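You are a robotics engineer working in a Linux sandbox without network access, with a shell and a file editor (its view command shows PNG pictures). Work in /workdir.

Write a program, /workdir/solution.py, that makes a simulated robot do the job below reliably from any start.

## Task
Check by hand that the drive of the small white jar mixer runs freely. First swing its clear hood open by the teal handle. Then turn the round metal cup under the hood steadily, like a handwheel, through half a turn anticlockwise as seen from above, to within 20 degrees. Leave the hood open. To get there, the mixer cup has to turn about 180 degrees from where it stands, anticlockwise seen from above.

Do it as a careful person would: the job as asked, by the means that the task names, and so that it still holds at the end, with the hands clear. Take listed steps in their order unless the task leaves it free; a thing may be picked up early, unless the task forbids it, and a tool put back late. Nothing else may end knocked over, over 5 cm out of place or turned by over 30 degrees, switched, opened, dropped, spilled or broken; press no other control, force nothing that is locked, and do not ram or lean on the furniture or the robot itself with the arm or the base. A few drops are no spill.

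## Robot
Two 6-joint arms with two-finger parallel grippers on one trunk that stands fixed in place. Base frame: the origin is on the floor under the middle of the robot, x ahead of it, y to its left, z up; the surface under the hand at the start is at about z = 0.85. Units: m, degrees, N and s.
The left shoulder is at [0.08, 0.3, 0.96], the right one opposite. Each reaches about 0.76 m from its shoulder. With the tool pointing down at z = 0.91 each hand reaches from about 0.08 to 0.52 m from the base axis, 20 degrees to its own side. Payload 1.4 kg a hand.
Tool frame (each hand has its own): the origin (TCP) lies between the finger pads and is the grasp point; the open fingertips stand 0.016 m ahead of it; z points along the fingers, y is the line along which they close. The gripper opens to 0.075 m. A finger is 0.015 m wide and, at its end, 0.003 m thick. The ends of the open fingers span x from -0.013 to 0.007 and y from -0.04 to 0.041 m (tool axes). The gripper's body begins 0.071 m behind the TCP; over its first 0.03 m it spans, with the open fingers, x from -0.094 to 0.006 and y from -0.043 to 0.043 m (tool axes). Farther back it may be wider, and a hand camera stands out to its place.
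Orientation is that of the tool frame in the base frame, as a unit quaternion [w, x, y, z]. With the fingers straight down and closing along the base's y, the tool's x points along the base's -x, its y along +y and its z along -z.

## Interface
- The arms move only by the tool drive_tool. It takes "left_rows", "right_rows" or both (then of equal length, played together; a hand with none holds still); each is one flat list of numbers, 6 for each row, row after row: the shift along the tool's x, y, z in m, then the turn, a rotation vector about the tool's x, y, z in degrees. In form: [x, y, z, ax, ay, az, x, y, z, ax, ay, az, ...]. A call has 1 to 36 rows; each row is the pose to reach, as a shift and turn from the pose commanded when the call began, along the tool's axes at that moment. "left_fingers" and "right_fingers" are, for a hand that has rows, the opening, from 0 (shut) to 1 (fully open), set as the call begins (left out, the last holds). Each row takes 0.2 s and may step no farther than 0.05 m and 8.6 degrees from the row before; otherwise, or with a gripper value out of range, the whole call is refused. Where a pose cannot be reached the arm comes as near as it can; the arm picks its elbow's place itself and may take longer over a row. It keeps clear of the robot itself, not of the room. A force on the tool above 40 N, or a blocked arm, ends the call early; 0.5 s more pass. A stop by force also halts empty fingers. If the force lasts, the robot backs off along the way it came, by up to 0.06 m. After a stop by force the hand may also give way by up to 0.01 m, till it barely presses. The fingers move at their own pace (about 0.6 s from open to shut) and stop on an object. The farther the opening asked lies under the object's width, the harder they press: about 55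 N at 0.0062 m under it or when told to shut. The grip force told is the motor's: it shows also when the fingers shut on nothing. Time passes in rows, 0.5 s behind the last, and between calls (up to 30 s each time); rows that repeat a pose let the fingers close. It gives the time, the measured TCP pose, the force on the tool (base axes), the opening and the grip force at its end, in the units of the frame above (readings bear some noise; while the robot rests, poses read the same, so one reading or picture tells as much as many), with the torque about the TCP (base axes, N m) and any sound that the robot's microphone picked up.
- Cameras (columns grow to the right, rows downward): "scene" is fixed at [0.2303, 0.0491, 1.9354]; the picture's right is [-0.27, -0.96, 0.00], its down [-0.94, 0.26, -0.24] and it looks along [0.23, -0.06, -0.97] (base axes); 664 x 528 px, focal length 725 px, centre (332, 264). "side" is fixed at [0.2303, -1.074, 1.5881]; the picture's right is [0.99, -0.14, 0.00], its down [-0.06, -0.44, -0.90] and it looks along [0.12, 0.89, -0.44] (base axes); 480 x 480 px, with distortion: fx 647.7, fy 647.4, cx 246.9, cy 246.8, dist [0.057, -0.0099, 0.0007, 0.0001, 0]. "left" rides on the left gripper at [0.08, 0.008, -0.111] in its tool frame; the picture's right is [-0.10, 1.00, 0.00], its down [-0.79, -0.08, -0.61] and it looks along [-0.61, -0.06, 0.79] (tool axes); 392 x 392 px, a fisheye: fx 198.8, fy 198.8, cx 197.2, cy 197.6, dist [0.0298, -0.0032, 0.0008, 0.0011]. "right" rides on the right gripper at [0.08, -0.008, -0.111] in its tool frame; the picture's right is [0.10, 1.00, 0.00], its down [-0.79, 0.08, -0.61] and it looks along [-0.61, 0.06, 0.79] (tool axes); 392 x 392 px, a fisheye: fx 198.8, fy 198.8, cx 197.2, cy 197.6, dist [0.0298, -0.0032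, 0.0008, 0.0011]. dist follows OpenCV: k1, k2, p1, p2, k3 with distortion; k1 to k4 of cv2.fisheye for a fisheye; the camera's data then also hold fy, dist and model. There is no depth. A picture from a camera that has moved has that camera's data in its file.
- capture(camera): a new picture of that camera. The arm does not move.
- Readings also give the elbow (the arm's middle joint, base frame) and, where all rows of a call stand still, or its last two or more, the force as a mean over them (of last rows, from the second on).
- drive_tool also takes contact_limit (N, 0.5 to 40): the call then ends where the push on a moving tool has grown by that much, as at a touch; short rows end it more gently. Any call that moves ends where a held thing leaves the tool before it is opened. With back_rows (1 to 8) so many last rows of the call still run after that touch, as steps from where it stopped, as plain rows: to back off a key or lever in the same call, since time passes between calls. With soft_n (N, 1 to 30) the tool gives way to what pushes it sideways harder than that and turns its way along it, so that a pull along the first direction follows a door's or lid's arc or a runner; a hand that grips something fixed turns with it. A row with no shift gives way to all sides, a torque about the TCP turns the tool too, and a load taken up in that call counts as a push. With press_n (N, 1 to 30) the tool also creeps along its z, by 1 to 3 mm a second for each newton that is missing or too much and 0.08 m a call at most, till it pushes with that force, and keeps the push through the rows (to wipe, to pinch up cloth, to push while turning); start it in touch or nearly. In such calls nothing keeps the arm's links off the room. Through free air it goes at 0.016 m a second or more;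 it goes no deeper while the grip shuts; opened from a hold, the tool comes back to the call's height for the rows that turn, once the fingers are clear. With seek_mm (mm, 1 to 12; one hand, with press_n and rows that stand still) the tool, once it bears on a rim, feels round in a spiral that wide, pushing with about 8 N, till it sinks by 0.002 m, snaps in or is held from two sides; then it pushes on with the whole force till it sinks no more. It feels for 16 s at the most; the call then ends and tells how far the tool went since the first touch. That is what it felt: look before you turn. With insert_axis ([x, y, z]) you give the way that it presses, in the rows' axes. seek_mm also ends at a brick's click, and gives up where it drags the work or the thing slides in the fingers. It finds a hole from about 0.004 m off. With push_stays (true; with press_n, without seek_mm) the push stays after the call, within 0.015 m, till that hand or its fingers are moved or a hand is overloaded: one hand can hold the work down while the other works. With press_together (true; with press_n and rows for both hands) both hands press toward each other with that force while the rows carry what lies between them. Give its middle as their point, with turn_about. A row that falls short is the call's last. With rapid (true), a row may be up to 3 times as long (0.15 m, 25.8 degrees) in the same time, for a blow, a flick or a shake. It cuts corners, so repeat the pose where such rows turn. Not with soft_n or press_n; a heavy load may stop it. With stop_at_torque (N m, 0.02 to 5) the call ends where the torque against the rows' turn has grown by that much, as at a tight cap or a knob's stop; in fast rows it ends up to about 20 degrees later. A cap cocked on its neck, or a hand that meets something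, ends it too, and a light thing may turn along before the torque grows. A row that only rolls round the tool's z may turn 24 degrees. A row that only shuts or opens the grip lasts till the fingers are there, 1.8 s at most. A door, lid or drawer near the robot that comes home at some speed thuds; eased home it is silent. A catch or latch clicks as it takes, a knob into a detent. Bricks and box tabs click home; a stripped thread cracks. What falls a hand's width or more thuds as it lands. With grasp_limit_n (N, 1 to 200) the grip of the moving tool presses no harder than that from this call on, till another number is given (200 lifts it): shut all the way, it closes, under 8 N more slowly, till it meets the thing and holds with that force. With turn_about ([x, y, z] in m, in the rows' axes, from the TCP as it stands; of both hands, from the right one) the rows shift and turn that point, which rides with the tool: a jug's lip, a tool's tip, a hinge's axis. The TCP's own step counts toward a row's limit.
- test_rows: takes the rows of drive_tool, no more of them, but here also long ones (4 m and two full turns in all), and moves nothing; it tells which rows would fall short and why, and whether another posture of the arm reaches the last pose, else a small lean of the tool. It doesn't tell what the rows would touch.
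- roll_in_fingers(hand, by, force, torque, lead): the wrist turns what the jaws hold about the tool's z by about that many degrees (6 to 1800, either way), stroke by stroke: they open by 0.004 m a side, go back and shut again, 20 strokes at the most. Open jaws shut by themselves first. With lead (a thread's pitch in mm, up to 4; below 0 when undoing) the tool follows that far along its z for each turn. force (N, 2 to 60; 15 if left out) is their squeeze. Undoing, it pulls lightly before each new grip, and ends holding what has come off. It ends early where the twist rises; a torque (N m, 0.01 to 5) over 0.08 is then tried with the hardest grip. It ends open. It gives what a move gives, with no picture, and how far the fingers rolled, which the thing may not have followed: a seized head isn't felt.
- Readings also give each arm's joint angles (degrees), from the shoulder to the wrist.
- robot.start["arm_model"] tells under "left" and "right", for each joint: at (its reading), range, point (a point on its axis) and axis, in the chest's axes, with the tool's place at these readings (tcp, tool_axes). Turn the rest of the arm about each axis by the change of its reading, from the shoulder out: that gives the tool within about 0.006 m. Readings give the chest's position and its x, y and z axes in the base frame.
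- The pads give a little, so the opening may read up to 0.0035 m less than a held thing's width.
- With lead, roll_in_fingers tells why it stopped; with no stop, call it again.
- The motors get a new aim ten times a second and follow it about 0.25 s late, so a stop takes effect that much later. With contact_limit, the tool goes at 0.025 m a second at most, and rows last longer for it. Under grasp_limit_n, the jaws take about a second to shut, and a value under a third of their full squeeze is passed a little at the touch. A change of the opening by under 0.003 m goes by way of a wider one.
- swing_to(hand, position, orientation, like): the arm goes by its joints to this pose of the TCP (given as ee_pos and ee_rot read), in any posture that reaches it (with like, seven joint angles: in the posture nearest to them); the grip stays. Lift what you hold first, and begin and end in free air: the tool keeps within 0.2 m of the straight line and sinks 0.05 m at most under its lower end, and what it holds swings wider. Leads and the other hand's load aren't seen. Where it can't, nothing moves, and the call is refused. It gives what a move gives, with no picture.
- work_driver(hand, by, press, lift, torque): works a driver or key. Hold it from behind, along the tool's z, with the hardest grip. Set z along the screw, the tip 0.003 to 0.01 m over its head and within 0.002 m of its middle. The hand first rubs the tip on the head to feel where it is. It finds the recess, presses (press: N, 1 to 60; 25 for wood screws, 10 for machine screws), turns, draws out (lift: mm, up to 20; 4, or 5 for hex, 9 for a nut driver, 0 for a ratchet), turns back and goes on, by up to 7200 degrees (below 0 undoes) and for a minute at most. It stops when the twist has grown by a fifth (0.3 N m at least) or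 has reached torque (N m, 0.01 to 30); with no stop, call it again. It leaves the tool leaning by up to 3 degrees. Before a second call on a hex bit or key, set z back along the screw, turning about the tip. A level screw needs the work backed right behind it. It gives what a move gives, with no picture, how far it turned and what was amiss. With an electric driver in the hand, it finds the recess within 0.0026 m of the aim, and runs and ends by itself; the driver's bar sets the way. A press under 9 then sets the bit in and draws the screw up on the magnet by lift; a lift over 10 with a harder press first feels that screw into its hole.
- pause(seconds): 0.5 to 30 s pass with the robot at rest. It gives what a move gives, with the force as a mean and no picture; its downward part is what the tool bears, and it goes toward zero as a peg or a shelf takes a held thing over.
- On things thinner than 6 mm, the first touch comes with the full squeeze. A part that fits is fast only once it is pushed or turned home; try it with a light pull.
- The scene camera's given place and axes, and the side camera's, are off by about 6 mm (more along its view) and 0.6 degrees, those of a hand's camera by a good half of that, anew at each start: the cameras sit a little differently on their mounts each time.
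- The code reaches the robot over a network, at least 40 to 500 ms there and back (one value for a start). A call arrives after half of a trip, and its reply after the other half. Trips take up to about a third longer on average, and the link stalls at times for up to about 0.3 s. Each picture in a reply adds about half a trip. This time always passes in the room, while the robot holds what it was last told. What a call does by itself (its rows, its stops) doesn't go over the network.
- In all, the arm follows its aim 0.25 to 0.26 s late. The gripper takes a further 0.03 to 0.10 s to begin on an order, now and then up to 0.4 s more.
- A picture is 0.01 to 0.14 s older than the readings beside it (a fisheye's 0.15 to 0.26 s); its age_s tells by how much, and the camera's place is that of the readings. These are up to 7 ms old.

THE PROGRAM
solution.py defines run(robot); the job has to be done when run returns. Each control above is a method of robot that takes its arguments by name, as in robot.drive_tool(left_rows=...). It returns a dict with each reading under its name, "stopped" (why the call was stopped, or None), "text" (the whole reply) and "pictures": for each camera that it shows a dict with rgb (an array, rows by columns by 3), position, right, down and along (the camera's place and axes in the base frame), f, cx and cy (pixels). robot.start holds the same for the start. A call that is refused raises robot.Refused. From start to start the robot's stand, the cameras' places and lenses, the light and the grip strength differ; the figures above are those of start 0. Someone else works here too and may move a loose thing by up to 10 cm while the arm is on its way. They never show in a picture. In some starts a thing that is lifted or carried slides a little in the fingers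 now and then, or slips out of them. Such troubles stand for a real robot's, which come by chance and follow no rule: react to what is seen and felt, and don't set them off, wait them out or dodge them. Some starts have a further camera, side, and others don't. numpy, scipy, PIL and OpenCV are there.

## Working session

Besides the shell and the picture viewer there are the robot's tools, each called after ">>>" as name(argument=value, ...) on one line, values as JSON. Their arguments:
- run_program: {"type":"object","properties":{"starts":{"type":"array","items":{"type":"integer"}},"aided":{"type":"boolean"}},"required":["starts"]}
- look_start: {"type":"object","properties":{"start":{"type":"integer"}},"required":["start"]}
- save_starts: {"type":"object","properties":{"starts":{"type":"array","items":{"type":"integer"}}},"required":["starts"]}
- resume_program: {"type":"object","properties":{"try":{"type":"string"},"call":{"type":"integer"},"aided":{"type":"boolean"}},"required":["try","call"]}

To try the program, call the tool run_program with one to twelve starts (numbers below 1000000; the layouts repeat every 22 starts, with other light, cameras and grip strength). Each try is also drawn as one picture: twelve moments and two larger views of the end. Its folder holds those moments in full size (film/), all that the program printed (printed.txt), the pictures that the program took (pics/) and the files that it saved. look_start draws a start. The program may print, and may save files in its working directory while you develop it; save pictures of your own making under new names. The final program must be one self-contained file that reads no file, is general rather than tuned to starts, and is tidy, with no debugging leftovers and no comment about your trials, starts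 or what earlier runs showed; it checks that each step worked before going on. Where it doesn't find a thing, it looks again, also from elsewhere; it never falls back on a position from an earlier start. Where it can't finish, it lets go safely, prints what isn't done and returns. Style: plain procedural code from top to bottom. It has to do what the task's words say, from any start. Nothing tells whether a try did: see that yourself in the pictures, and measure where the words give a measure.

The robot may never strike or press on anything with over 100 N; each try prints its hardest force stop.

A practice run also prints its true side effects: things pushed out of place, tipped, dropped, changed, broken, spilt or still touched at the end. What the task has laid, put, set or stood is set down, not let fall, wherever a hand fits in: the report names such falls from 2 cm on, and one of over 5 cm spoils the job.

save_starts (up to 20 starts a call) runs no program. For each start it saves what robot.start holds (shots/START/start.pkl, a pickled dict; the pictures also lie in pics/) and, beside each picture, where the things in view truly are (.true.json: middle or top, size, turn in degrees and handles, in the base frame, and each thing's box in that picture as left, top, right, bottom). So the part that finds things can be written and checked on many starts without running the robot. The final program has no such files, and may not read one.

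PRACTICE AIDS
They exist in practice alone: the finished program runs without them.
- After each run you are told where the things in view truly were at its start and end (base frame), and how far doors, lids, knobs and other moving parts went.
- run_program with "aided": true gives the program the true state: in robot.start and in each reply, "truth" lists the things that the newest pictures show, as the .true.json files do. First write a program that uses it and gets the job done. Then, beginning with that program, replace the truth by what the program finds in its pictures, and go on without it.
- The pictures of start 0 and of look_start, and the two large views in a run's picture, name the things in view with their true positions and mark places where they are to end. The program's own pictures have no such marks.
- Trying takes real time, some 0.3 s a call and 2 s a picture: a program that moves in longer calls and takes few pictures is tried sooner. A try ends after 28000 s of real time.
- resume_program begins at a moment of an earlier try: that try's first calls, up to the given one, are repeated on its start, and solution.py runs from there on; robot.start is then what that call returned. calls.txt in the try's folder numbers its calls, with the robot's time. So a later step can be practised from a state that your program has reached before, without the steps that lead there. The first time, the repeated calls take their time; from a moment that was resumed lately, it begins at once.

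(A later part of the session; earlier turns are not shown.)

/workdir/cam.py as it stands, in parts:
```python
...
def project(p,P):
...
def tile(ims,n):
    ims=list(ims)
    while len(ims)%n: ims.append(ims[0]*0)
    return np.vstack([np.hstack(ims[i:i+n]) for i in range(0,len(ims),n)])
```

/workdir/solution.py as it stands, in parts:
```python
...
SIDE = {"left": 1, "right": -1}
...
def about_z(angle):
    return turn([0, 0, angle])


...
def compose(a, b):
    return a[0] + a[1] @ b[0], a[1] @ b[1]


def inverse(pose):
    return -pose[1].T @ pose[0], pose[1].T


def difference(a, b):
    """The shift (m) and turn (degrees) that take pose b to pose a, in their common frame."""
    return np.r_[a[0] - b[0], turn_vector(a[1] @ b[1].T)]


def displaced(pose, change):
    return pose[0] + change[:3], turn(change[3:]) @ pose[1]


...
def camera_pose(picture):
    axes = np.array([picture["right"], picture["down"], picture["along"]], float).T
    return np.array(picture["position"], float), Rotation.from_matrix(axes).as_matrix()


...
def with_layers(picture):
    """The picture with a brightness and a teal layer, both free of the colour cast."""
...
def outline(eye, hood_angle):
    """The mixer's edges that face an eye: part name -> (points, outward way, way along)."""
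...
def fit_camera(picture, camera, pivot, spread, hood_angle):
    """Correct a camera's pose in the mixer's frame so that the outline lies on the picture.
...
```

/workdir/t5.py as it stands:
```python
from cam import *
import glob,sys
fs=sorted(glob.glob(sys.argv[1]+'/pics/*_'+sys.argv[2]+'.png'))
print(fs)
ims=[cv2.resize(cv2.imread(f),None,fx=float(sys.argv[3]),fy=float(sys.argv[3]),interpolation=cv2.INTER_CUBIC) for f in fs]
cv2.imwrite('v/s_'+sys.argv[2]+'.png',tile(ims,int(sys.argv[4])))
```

```bash
cd /workdir; cat runs/005_start2/printed.txt; python t5.py runs/005_start2 left 1 6
```

```text
   l t 1.5 n 4 lag [ 1.5 -0.6  6.4 -0.  -1.  -0. ] F [-0.9, -0.1, -1.0] op 0.075 0.0 [-0. 25.  0. 79. 77. 90. -0.] 
mount [-3.2 -0.3  2.2] 0.3
   l t 4.2 n 7 lag [-0.5 -2.9  0.8 -0.2 -0.1 -0.3] F [2.3, -0.3, 2.2] op 0.075 0.1 [  3. -11.   0. 109.  47.  83. -10.] 
   r t 5.8 n 4 lag [ 1.1  1.   6.1  0.  -0.8  0. ] F [-0.2, 0.1, -1.4] op 0.075 0.0 [-0. 25.  0. 82. 74. 90. -0.] 
mount [-2.7  0.6  3.4] 0.7
   r t 8.5 n 7 lag [-0.5  1.6  0.2  0.2 -0.5  0.6] F [2.7, 0.1, 1.5] op 0.075 0.0 [  3. -10.   0. 109.  48.  84. -10.] 
survey scene (array([ 0.5362, -0.0066,  0.85  ]), np.float64(-1.0148366831316835), 0.0)
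   l t 13.9 n 18 lag [ 0.7 -1.2 -2.  -0.1 -0.   0.2] F [0.5, 1.4, 1.4] op 0.075 0.0 [ 48. -11.   0. 142. -16. 119. 108.] 
look 0 {'disc': 47, 'panel': 29, 'block': 2, 'body': 40, 'cup': 7} err [ 30.2   9.3 -18.    4.2   2.5  -0.2] tool [-196.     9.2  185.8]
hood -0.5
   l t 17.4 n 9 lag [ 2.7 -1.8  1.9  0.2 -0.2 -0.3] F [-3.5, 1.7, -0.8] op 0.075 0.1 [ 40.   5.   0. 133. -21. 112. 103.] 
   l t 18.5 n 2 lag [ 2.1 -0.5 -1.7  0.2  0.3 -0.1] F [-2.8, 1.3, 0.6] op 0.075 0.1 [ 40.   5.   0. 132. -21. 111. 103.] 
   l t 19.7 n 2 lag [ 1.8  0.1 -2.   0.1  0.4  0.1] F [-1.8, 1.0, 0.8] op 0.075 0.1 [ 40.   6.   0. 132. -21. 111. 103.] 
look 1 {'disc': 49, 'panel': 27, 'block': 0, 'body': 33, 'cup': 5, 'handle': 22} err [ 30.5  12.8 -18.3   3.6   3.   -0.2] tool [-124.7    1.9  150.8]
   l t 21.8 n 3 lag [ 3.8 -1.7  2.2 -0.6 -0.5  0. ] F [-3.8, 1.6, 1.4] op 0.0283 0.1 [ 38.   8.   0. 130. -20. 110. 103.] 
   l t 23.0 n 2 lag [ 3.3 -1.3  1.  -0.5 -0.4  0.2] F [-2.9, 1.1, 1.1] op 0.0283 0.0 [ 38.   8.   0. 130. -22. 109. 103.] 
   l t 24.9 n 5 lag [ 3.9 -1.6  2.2 -0.2 -0.8 -0.1] F [-3.7, 2.2, 0.5] op 0.0283 0.1 [ 37.  13.   0. 127. -22. 108. 103.] 
   l t 28.4 n 6 lag [ 2.7 -0.1  0.9 -0.  -0.3  0. ] F [-2.0, 0.6, 1.4] op 0.0101 9.1 [ 37.  13.   0. 126. -23. 108. 103.] 
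   l t 31.6 n 10 lag [ 8.8 -1.3 17.2 -0.8 -2.9 -0. ] F [-3.7, 0.8, -2.0] op 0.0103 9.5 [ 35.  11.   0. 116.  -8. 107. 103.] 
   l t 34.5 n 10 lag [ 5.8 -1.9  8.9 -0.2 -1.7 -0.4] F [-6.8, 3.7, -2.8] op 0.0101 8.0 [ 32.  14.   0. 100.   3. 104. 101.] 
   l t 37.3 n 10 lag [ 4.8 -2.4  6.3  0.1 -1.5 -0.9] F [-7.3, 4.2, -3.6] op 0.0104 11.4 [ 29.  24.   0.  80.  13. 102. 100.] 
   l t 40.1 n 10 lag [ 4.  -3.1  3.6 -0.1 -1.3 -0.9] F [-10.6, 3.9, -5.2] op 0.0106 12.9 [25. 38.  0. 55. 23. 99. 98.] 
   l t 42.7 n 6 lag [ 3.  -1.7  1.   0.  -0.9 -0.4] F [-6.4, 2.2, -1.9] op 0.0287 0.0 [25. 39.  0. 54. 23. 98. 98.] 
   l t 45.1 n 8 lag [-2.6 -1.4  6.9  0.1 -0.9 -0.1] F [5.3, -1.8, 2.7] op 0.0287 0.0 [26. 30.  0. 65. 20. 98. 98.] 
   l t 46.7 n 4 lag [-3.5 -0.8  0.4  0.2  0.5  0.2] F [4.5, -1.6, 2.1] op 0.0287 0.2 [27. 17.  0. 78. 20. 99. 98.] 
   l t 50.5 n 15 lag [-3.5  2.5 -1.2  0.6  0.5  0. ] F [2.6, -1.1, 1.3] op 0.0745 0.0 [  3. -10.   0. 109.  47.  83.  -9.] 
survey scene (array([ 0.5368, -0.0049,  0.85  ]), np.float64(1.3940217338196907), 79.5)
   r t 55.1 n 13 lag [ 3.1  4.5  3.4  0.2 -0.6  0.8] F [-5.4, -2.3, -1.7] op 0.075 0.0 [ 24.   8.   0. 105.  12.  72. -12.] 
look 2 {'disc': 49, 'panel': 0, 'block': 11, 'body': 14, 'cup': 4} err [ 9.7 14.8  7.9  4.8  1.1 -3.1] tool [-73.8 -79.5 150.5]
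mark -91.1 0.63 off 40
   r t 58.0 n 8 lag [-3.3 -2.4 -0.3 -0.1  0.2  0.5] F [3.7, 2.5, 0.3] op 0.075 0.0 [ 22.   2.   0. 106.  17.  70. -14.] 
   r t 59.8 n 4 lag [-3.6 -2.1 -1.5 -0.1  0.3  0.5] F [2.0, 2.8, 2.1] op 0.075 0.0 [ 18.  -8.   0. 108.  26.  67. -16.] 
   r t 62.2 n 8 lag [-2.9 -1.8 -3.  -0.1  0.7 -0.6] F [2.1, 0.6, 2.5] op 0.075 0.0 [  3. -11.   0. 109.  47.  83. -10.] 
   l t 66.2 n 16 lag [ 1.6 -2.3 -1.2 -0.1 -0.2 -0. ] F [-2.5, 5.2, -2.1] op 0.0745 0.1 [ 44.  26.   0.  82.  30. 127.  28.] 
look 3 {'disc': 49, 'panel': 41, 'block': 1, 'body': 41, 'cup': 6} err [23.9 21.  -9.8  3.3  4.  -2.7] tool [-77.2  -7.6 156. ]
   l t 68.8 n 5 lag [ 0.9 -1.4 -4.   0.6  0.1  0.5] F [-2.9, 4.3, -1.2] op 0.0745 0.0 [ 44.  43.   0.  54.  50. 137.  45.] 
   l t 70.0 n 2 lag [-0.8 -1.6 -3.6  0.6  0.1 -0. ] F [-4.2, 6.7, -2.2] op 0.0745 0.1 [ 44.  45.   0.  52.  53. 138.  46.] 
look 4 {'disc': 47, 'panel': 35, 'block': 4, 'body': 31, 'cup': 3} err [22.5 21.7 -6.5  3.2  4.5 -2.8] tool [-45.6 -17.5 137.4]
   l t 74.4 n 14 lag [ 1.9  0.1  6.6 -0.3 -0.8 -0.3] F [-1.5, 0.6, -2.5] op 0.0745 0.1 [ 26.  23.   0.  91.  17.  77. -10.] 
   l t 75.6 n 2 lag [ 1.5  1.  10.8 -0.3 -1.2 -0.1] F [-0.8, -1.3, -2.3] op 0.0745 0.0 [ 25.  22.   0.  90.  18.  76. -10.] 
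   l t 76.7 n 2 lag [ 1.4  1.2  9.7 -0.2 -1.2 -0.1] F [-0.1, -0.4, -1.4] op 0.0745 0.1 [ 25.  22.   0.  90.  18.  76. -10.] 
look 5 {'disc': 48, 'panel': 0, 'block': 9, 'body': 15, 'cup': 6} err [ 25.3  16.7 -12.7   1.9   3.7  -2.9] tool [-41.7  38.9 146. ]
   l t 80.3 n 8 lag [ 2.  -2.8 -2.9 -0.2  0.2 -0.2] F [-3.8, 2.2, -0.7] op 0.0682 0.1 [ 26.  29.   0.  88.  11.  77. -10.] 
   l t 81.7 n 3 lag [ 1.5 -3.1 -2.5 -0.2  0.1  0. ] F [-5.2, 2.7, -0.5] op 0.0682 0.0 [26. 30.  0. 88. 10. 76. -9.] 
   l t 83.0 n 2 lag [ 1.6 -3.6 -2.3 -0.2  0.1  0.1] F [-4.4, 2.4, -0.6] op 0.0682 0.0 [26. 30.  0. 88. 10. 76. -9.] 
   l t 85.0 n 6 lag [ 2.5 -3.7 -1.4 -0.2 -0.2 -0.1] F [-4.4, 2.5, -0.6] op 0.0682 0.0 [27. 34.  0. 84. 10. 77. -9.] 
   l t 88.5 n 6 lag [ 2.7 -0.9 -2.7  0.2  0.   0.4] F [-2.3, 2.4, 0.7] op 0.046 29.7 [27. 35.  0. 83. 10. 76. -9.] 
   l t 94.2 n 22 lag [ 0.  -0.1 -1.7  0.2 -0.   0.8] F [4.2, -2.9, 0.3] op 0.0454 26.2 [ 40.  49.   0.  54.  42. 134.  40.] 
turned 59.55088722126556
   l t 96.9 n 6 lag [ 0.5 -1.3 -2.   0.2  0.   0.2] F [-3.8, 4.7, -1.5] op 0.0684 0.1 [ 40.  49.   0.  54.  42. 134.  40.] 
   l t 98.5 n 4 lag [-1.2 -0.4 10.5 -0.4 -0.8  0.2] F [1.0, -0.5, -0.9] op 0.0684 0.0 [ 41.  49.   0.  54.  45. 135.  42.] 
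   l t 100.1 n 4 lag [-1.1 -0.3 11.  -0.5 -0.8  0.2] F [2.4, -0.8, -1.3] op 0.0684 0.1 [ 44.  46.   0.  52.  53. 137.  46.] 
   l t 101.3 n 2 lag [-0.9 -0.3  9.4 -0.6 -1.   0. ] F [5.2, -5.3, 1.2] op 0.0684 0.1 [ 44.  45.   0.  51.  55. 137.  47.] 
look 6 {'disc': 48, 'panel': 36, 'block': 4, 'body': 34, 'cup': 4} err [22.2 22.2 -5.8  3.   4.4 -2.8] tool [-48.4 -18.  138.2]
   l t 105.7 n 14 lag [ 0.7  0.4  5.6 -0.1 -0.5 -0.2] F [2.4, -2.1, 0.8] op 0.0684 0.1 [ 25.  21.   0.  91.  17.  76. -10.] 
   l t 106.9 n 2 lag [ 1.9 -0.   3.6 -0.2 -0.4 -0. ] F [2.4, -2.9, 0.9] op 0.0684 0.1 [ 25.  21.   0.  91.  18.  76. -11.] 
look 7 {'disc': 48, 'panel': 0, 'block': 9, 'body': 15, 'cup': 5} err [ 25.3  16.3 -12.5   2.    3.6  -2.9] tool [-43.6  40.4 149.2]
   l t 109.8 n 8 lag [ 2.8 -3.9 -0.9 -0.3 -0.3 -0.1] F [-4.1, 2.5, -0.9] op 0.0684 0.1 [ 26.  29.   0.  88.  11.  76. -10.] 
   l t 111.0 n 2 lag [ 3.  -4.4 -0.8 -0.3 -0.3  0.2] F [-3.3, 2.9, -0.3] op 0.0684 0.1 [ 26.  30.   0.  88.  10.  76. -10.] 
   l t 113.1 n 6 lag [ 2.1 -3.4 -1.2 -0.3 -0.1  0.1] F [-6.3, 3.5, 0.2] op 0.0684 0.0 [27. 34.  0. 83. 10. 77. -9.] 
   l t 116.5 n 6 lag [ 1.8 -0.1 -2.4 -0.1 -0.1  0.2] F [-4.3, 2.6, 0.0] op 0.0454 29.7 [27. 35.  0. 83. 10. 77. -9.] 
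   l t 122.3 n 22 lag [-1.2 -0.5 -0.8 -0.1 -0.1  1. ] F [3.3, -0.5, -0.2] op 0.0454 30.3 [ 40.  49.   0.  55.  41. 134.  39.] 
turned 118.98968962712095
   l t 124.9 n 6 lag [-0.5 -0.5 -1.2  0.2 -0.3  0.5] F [-4.2, 5.0, -1.0] op 0.0684 0.0 [ 40.  49.   0.  54.  42. 134.  40.] 
   l t 126.5 n 4 lag [-1.1 -1.1 11.8 -0.7 -1.2  0.3] F [1.2, -0.5, -0.3] op 0.0684 0.0 [ 41.  49.   0.  54.  45. 135.  42.] 
   l t 128.1 n 4 lag [-0.5 -0.9 11.2 -0.4 -1.1  0.4] F [0.2, 1.4, -2.4] op 0.0684 0.0 [ 44.  46.   0.  52.  53. 137.  46.] 
   l t 129.2 n 2 lag [-0.2 -1.5 12.2 -0.9 -1.2  0.2] F [0.2, 0.7, -2.6] op 0.0684 0.1 [ 44.  45.   0.  52.  54. 138.  47.] 
   l t 130.4 n 2 lag [-0.1 -1.9  9.4 -0.6 -0.8 -0.1] F [6.3, -7.0, 1.6] op 0.0684 0.2 [ 44.  44.   0.  52.  54. 138.  47.] 
look 8 {'disc': 47, 'panel': 35, 'block': 4, 'body': 32, 'cup': 4} err [22.3 22.3 -5.9  3.1  4.4 -2.7] tool [-49.2 -17.1 142.3]
   l t 134.8 n 14 lag [ 1.7  0.5  5.8 -0.4 -0.6 -0.3] F [-0.8, -0.5, -1.7] op 0.0684 0.0 [ 25.  21.   0.  91.  17.  76. -10.] 
   l t 136.0 n 2 lag [ 2.5  0.7  0.8  0.  -0.2 -0.1] F [-4.2, 1.6, -0.9] op 0.0684 0.1 [ 25.  21.   0.  90.  18.  75. -11.] 
   l t 137.2 n 2 lag [ 2.4  0.4 -3.   0.1  0.2 -0.2] F [-4.4, 1.4, -0.5] op 0.0684 0.2 [ 25.  21.   0.  90.  18.  76. -11.] 
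   l t 138.5 n 2 lag [ 2.4  0.2 -5.2  0.1  0.5 -0.1] F [-2.3, 0.3, -0.3] op 0.0684 0.1 [ 25.  21.   0.  90.  18.  76. -11.] 
   l t 139.7 n 2 lag [ 2.1  0.1 -5.6  0.1  0.5 -0.2] F [-1.2, 0.4, 1.0] op 0.0684 0.1 [ 25.  22.   0.  90.  18.  76. -11.] 
look 9 {'disc': 48, 'panel': 0, 'block': 9, 'body': 14, 'cup': 7} err [ 24.9  16.2 -12.9   1.9   3.7  -2.8] tool [-41.   40.8 148. ]
   l t 142.7 n 8 lag [ 2.5 -5.  -1.4 -0.2 -0.3 -0. ] F [-4.5, 3.0, -1.0] op 0.0684 0.1 [ 26.  31.   0.  87.  11.  76. -10.] 
   l t 143.9 n 2 lag [ 2.9 -3.2 -1.7 -0.1 -0.2  0.2] F [-3.8, 2.7, -1.4] op 0.0684 0.2 [ 26.  30.   0.  87.  11.  76. -10.] 
   l t 145.7 n 5 lag [ 3.6 -3.5 -0.7 -0.1 -0.4  0.2] F [-4.9, 3.0, -0.5] op 0.0684 0.1 [27. 35.  0. 83. 10. 76. -9.] 
   l t 149.3 n 6 lag [ 2.8 -1.1 -2.  -0.1 -0.1  0.6] F [-6.1, 2.7, 0.6] op 0.0454 28.1 [27. 35.  0. 83. 10. 76. -9.] 
   l t 154.9 n 22 lag [ 0.5 -0.6  0.4  0.1 -0.4  1.4] F [-5.1, 7.0, -2.3] op 0.0454 28.1 [ 40.  49.   0.  54.  41. 134.  40.] 
turned 179.1712079955932
   l t 157.6 n 6 lag [ 0.1 -1.6 -2.8  0.3  0.   0.3] F [-4.2, 5.4, -1.7] op 0.0684 0.0 [ 40.  50.   0.  53.  43. 135.  41.] 
   l t 159.2 n 4 lag [-1.7 -1.1 10.2 -0.1 -0.8  0.2] F [2.9, -1.5, -0.5] op 0.0684 0.1 [ 41.  49.   0.  54.  45. 135.  43.] 
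   l t 161.7 n 8 lag [-0.1 -2.1 12.1 -0.6 -1.2  0.2] F [0.0, 0.8, -2.7] op 0.0684 0.2 [ 44.  46.   0.  54.  52. 137.  47.] 
   l t 163.5 n 5 lag [-0.5 -1.1  9.8 -0.5 -1.   0.3] F [1.0, 0.4, -1.6] op 0.0684 0.0 [ 50.  44.   0.  49.  64. 140.  54.] 
   l t 167.1 n 14 lag [-0.9  0.6  1.3 -0.2  0.1 -0.5] F [2.0, -0.9, -0.8] op 0.075 0.1 [  4. -11.   0. 110.  47.  84.  -9.] 
   l t 170.5 n 13 lag [ 3.4 -4.4  0.9 -0.3 -0.5 -0.6] F [-2.8, 1.5, -0.2] op 0.075 0.0 [ 22.  15.   0.  94.  22.  71. -14.] 
look 10 {'disc': 49, 'panel': 0, 'block': 11, 'body': 16, 'cup': 6} err [ 24.2  12.9 -13.    1.6   3.7  -3. ] tool [-63.   70.3 165.9]
mark 92.5 0.63 off -40
   l t 173.7 n 8 lag [-2.5  2.3  1.9 -0.1  0.  -0.1] F [2.9, -1.9, 0.5] op 0.075 0.0 [ 20.  10.   0.  96.  26.  70. -16.] 
   l t 175.3 n 4 lag [-2.6  1.6  2.2 -0.1  0.2 -0.2] F [0.9, -1.3, -0.8] op 0.075 0.1 [ 17.   1.   0.  97.  34.  67. -19.] 
   l t 177.8 n 8 lag [-2.5  1.2 -1.3  0.3  0.6  0.4] F [5.3, -0.3, 2.9] op 0.075 0.1 [  3. -11.   0. 109.  47.  83. -10.] 
turned by mark 183.60256210508666
survey scene (array([ 0.5359, -0.0051,  0.85  ]), np.float64(1.1774725231204202), 79.0)
done
['runs/005_start2/pics/000_left.png', 'runs/005_start2/pics/002_left.png', 'runs/005_start2/pics/011_left.png', 'runs/005_start2/pics/016_left.png', 'runs/005_start2/pics/022_left.png', 'runs/005_start2/pics/029_left.png', 'runs/005_start2/pics/045_left.png', 'runs/005_start2/pics/048_left.png', 'runs/005_start2/pics/053_left.png', 'runs/005_start2/pics/059_left.png', 'runs/005_start2/pics/062_left.png', 'runs/005_start2/pics/065_left.png', 'runs/005_start2/pics/071_left.png', 'runs/005_start2/pics/075_left.png', 'runs/005_start2/pics/080_left.png', 'runs/005_start2/pics/082_left.png', 'runs/005_start2/pics/085_left.png', 'runs/005_start2/pics/092_left.png',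 'runs/005_start2/pics/099_left.png', 'runs/005_start2/pics/104_left.png', 'runs/005_start2/pics/106_left.png', 'runs/005_start2/pics/109_left.png', 'runs/005_start2/pics/117_left.png']
```

View /workdir/v/s_left.png

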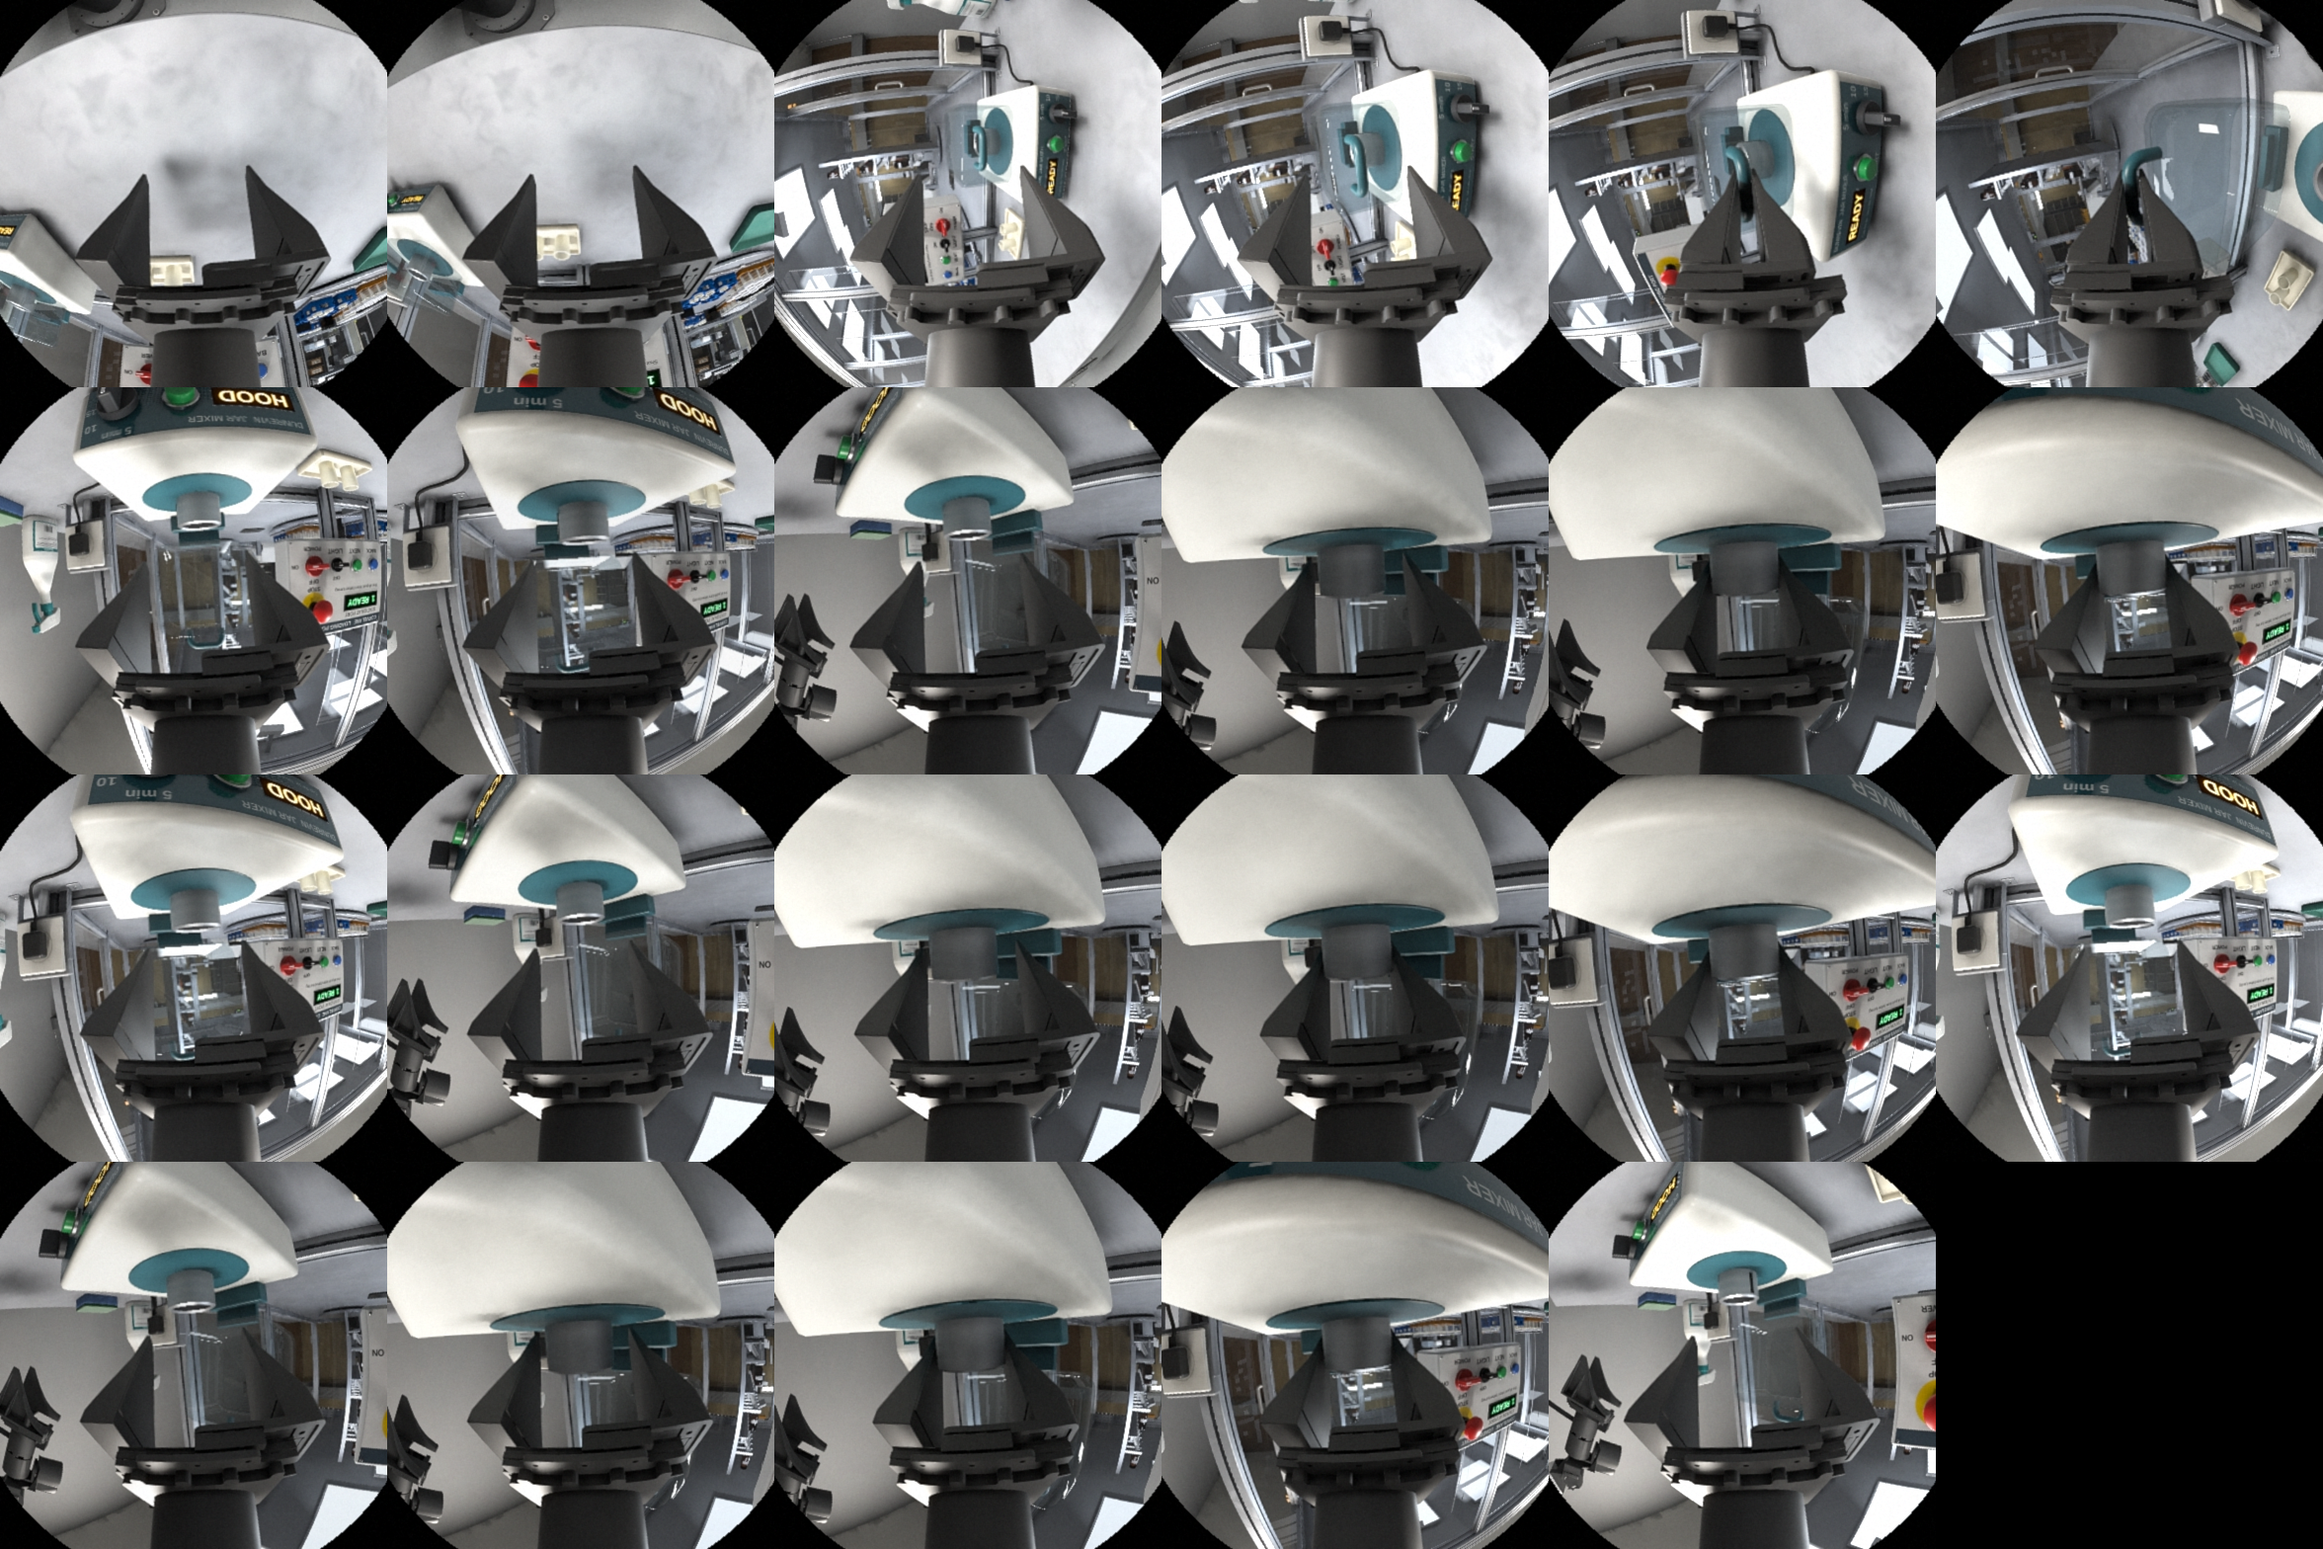

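View /workdir/runs/005_start2/film.png

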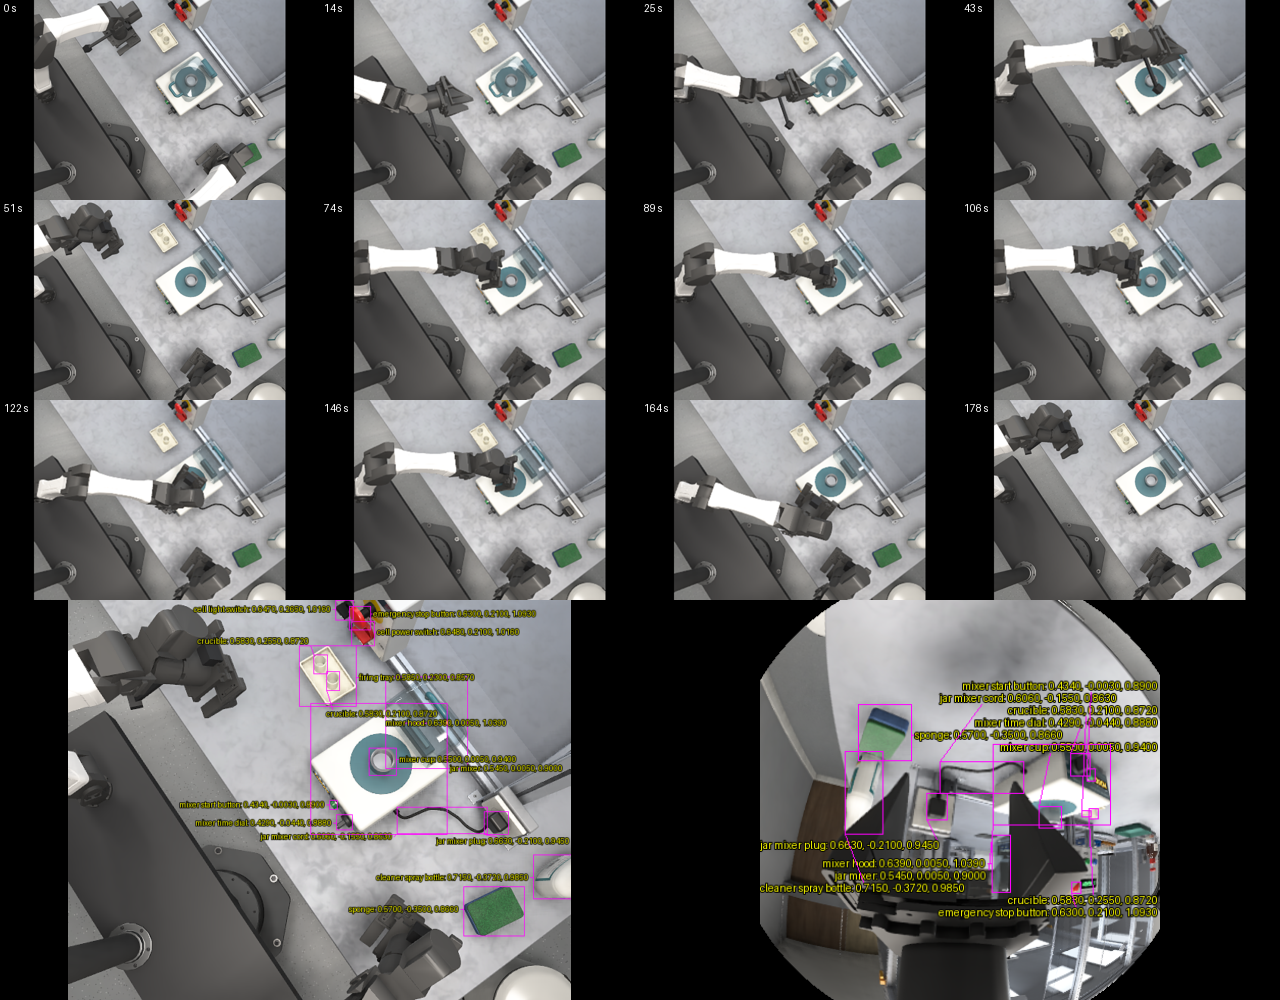

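```bash
cd /workdir; cat > t19.py <<'E'
import sys,pickle,numpy as np,json,glob,cv2
import solution as S
from cam import tile
run=sys.argv[1];hand=sys.argv[2]
log=pickle.load(open(run+'/log.pkl','rb'))
L=[l for l in log if l['hand']==hand][-2]
err=S.difference(L['read'],S.compose(L['mixer'],S.compose(L['camera'],S.inverse(L['mount']))))
ims=[]
for n in sys.argv[3].split(','):
    j=json.load(open(f'{run}/pics/{n}_{hand}.json'))
    p=dict(L['picture']);p.update({k:j[k] for k in ('position','right','down','along')});p['rgb']=cv2.imread(f'{run}/pics/{n}_{hand}.png')[...,::-1]
    p=S.with_layers(p)
    c=S.camera_pose(p);nom=(S.CAMERA_MOUNT*[1,S.SIDE[hand],1],L['mount'][1])
    read=S.compose(c,S.inverse(nom))
    tool=S.compose(S.inverse(L['mixer']),S.displaced(read,-err))
    cam,sup=S.fit_camera(p,S.compose(tool,L['mount']),tool[0],[.008]*3+[2]*3,None)
    t=S.compose(cam,S.inverse(L['mount']))
    b=np.degrees(np.arctan2(t[1][1,2],t[1][0,2]))
    print(n,sup,'err',(S.difference(read,S.compose(L['mixer'],t))*[1e3,1e3,1e3,1,1,1]).round(1),'bearing %.1f dip %.1f'%(b,np.degrees(np.arcsin(-t[1][2,2]))),(S.about_z(-b)@t[0]*1e3).round(1),'cam z',cam[0][2].round(4))
    Z=2.4
    im=cv2.resize(np.ascontiguousarray(p['rgb'][...,::-1]),None,fx=Z,fy=Z,interpolation=cv2.INTER_CUBIC)
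    for nm,(pts,_,_) in S.outline(cam[0],None).items():
        for u in S.project(p,cam,pts): cv2.circle(im,tuple(np.round((u+.5)*Z-.5).astype(int).tolist()),1,(0,0,255),-1)
    ims.append(im[200:600])
cv2.imwrite('v/show.png',tile(ims,2))
E
python t19.py runs/005_start2 left 053,059,062,065,080,082,085,075
```

```text
053 {'disc': 48, 'panel': 0, 'block': 9, 'body': 15, 'cup': 6} err [ 27.9  15.5 -11.8   1.8   3.5  -2.9] bearing -40.6 dip 34.6 [-57.    2.3 146.1] cam z 0.1441
059 {'disc': 38, 'panel': 0, 'block': 9, 'body': 15, 'cup': 3} err [ 26.1  12.  -11.4   1.8   3.3  -3.1] bearing -40.9 dip 33.6 [-5.9  4.3 96. ] cam z 0.0916
062 {'disc': 40, 'panel': 0, 'block': 9, 'body': 14, 'cup': 2} err [ 26.7  14.  -11.5   1.8   3.4  -3. ] bearing -41.5 dip 33.1 [-3.5 -0.2 97.2] cam z 0.0917
065 {'disc': 44, 'panel': 9, 'block': 3, 'body': 29, 'cup': 1} err [25.8 18.2 -7.2  3.   4.2 -2.7] bearing 18.0 dip 33.4 [-3.2  0.2 97.5] cam z 0.0926
080 {'disc': 44, 'panel': 0, 'block': 9, 'body': 14, 'cup': 4} err [ 26.   12.1 -11.6   1.8   3.4  -3.2] bearing -40.9 dip 33.0 [-4.5  4.5 98.7] cam z 0.093
082 {'disc': 46, 'panel': 0, 'block': 8, 'body': 15, 'cup': 4} err [ 26.9  14.4 -11.6   1.8   3.4  -3.2] bearing -41.1 dip 32.8 [-1.2 -0.3 99.7] cam z 0.0936
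085 {'disc': 48, 'panel': 7, 'block': 3, 'body': 32, 'cup': 2} err [26.  18.3 -7.1  3.   4.2 -2.6] bearing 17.8 dip 32.9 [-2.   0.  99.9] cam z 0.0938
075 {'disc': 48, 'panel': 0, 'block': 9, 'body': 15, 'cup': 6} err [ 28.1  15.2 -12.3   1.9   3.6  -2.8] bearing -40.9 dip 34.2 [-59.4   2.  149.3] cam z 0.1463
```

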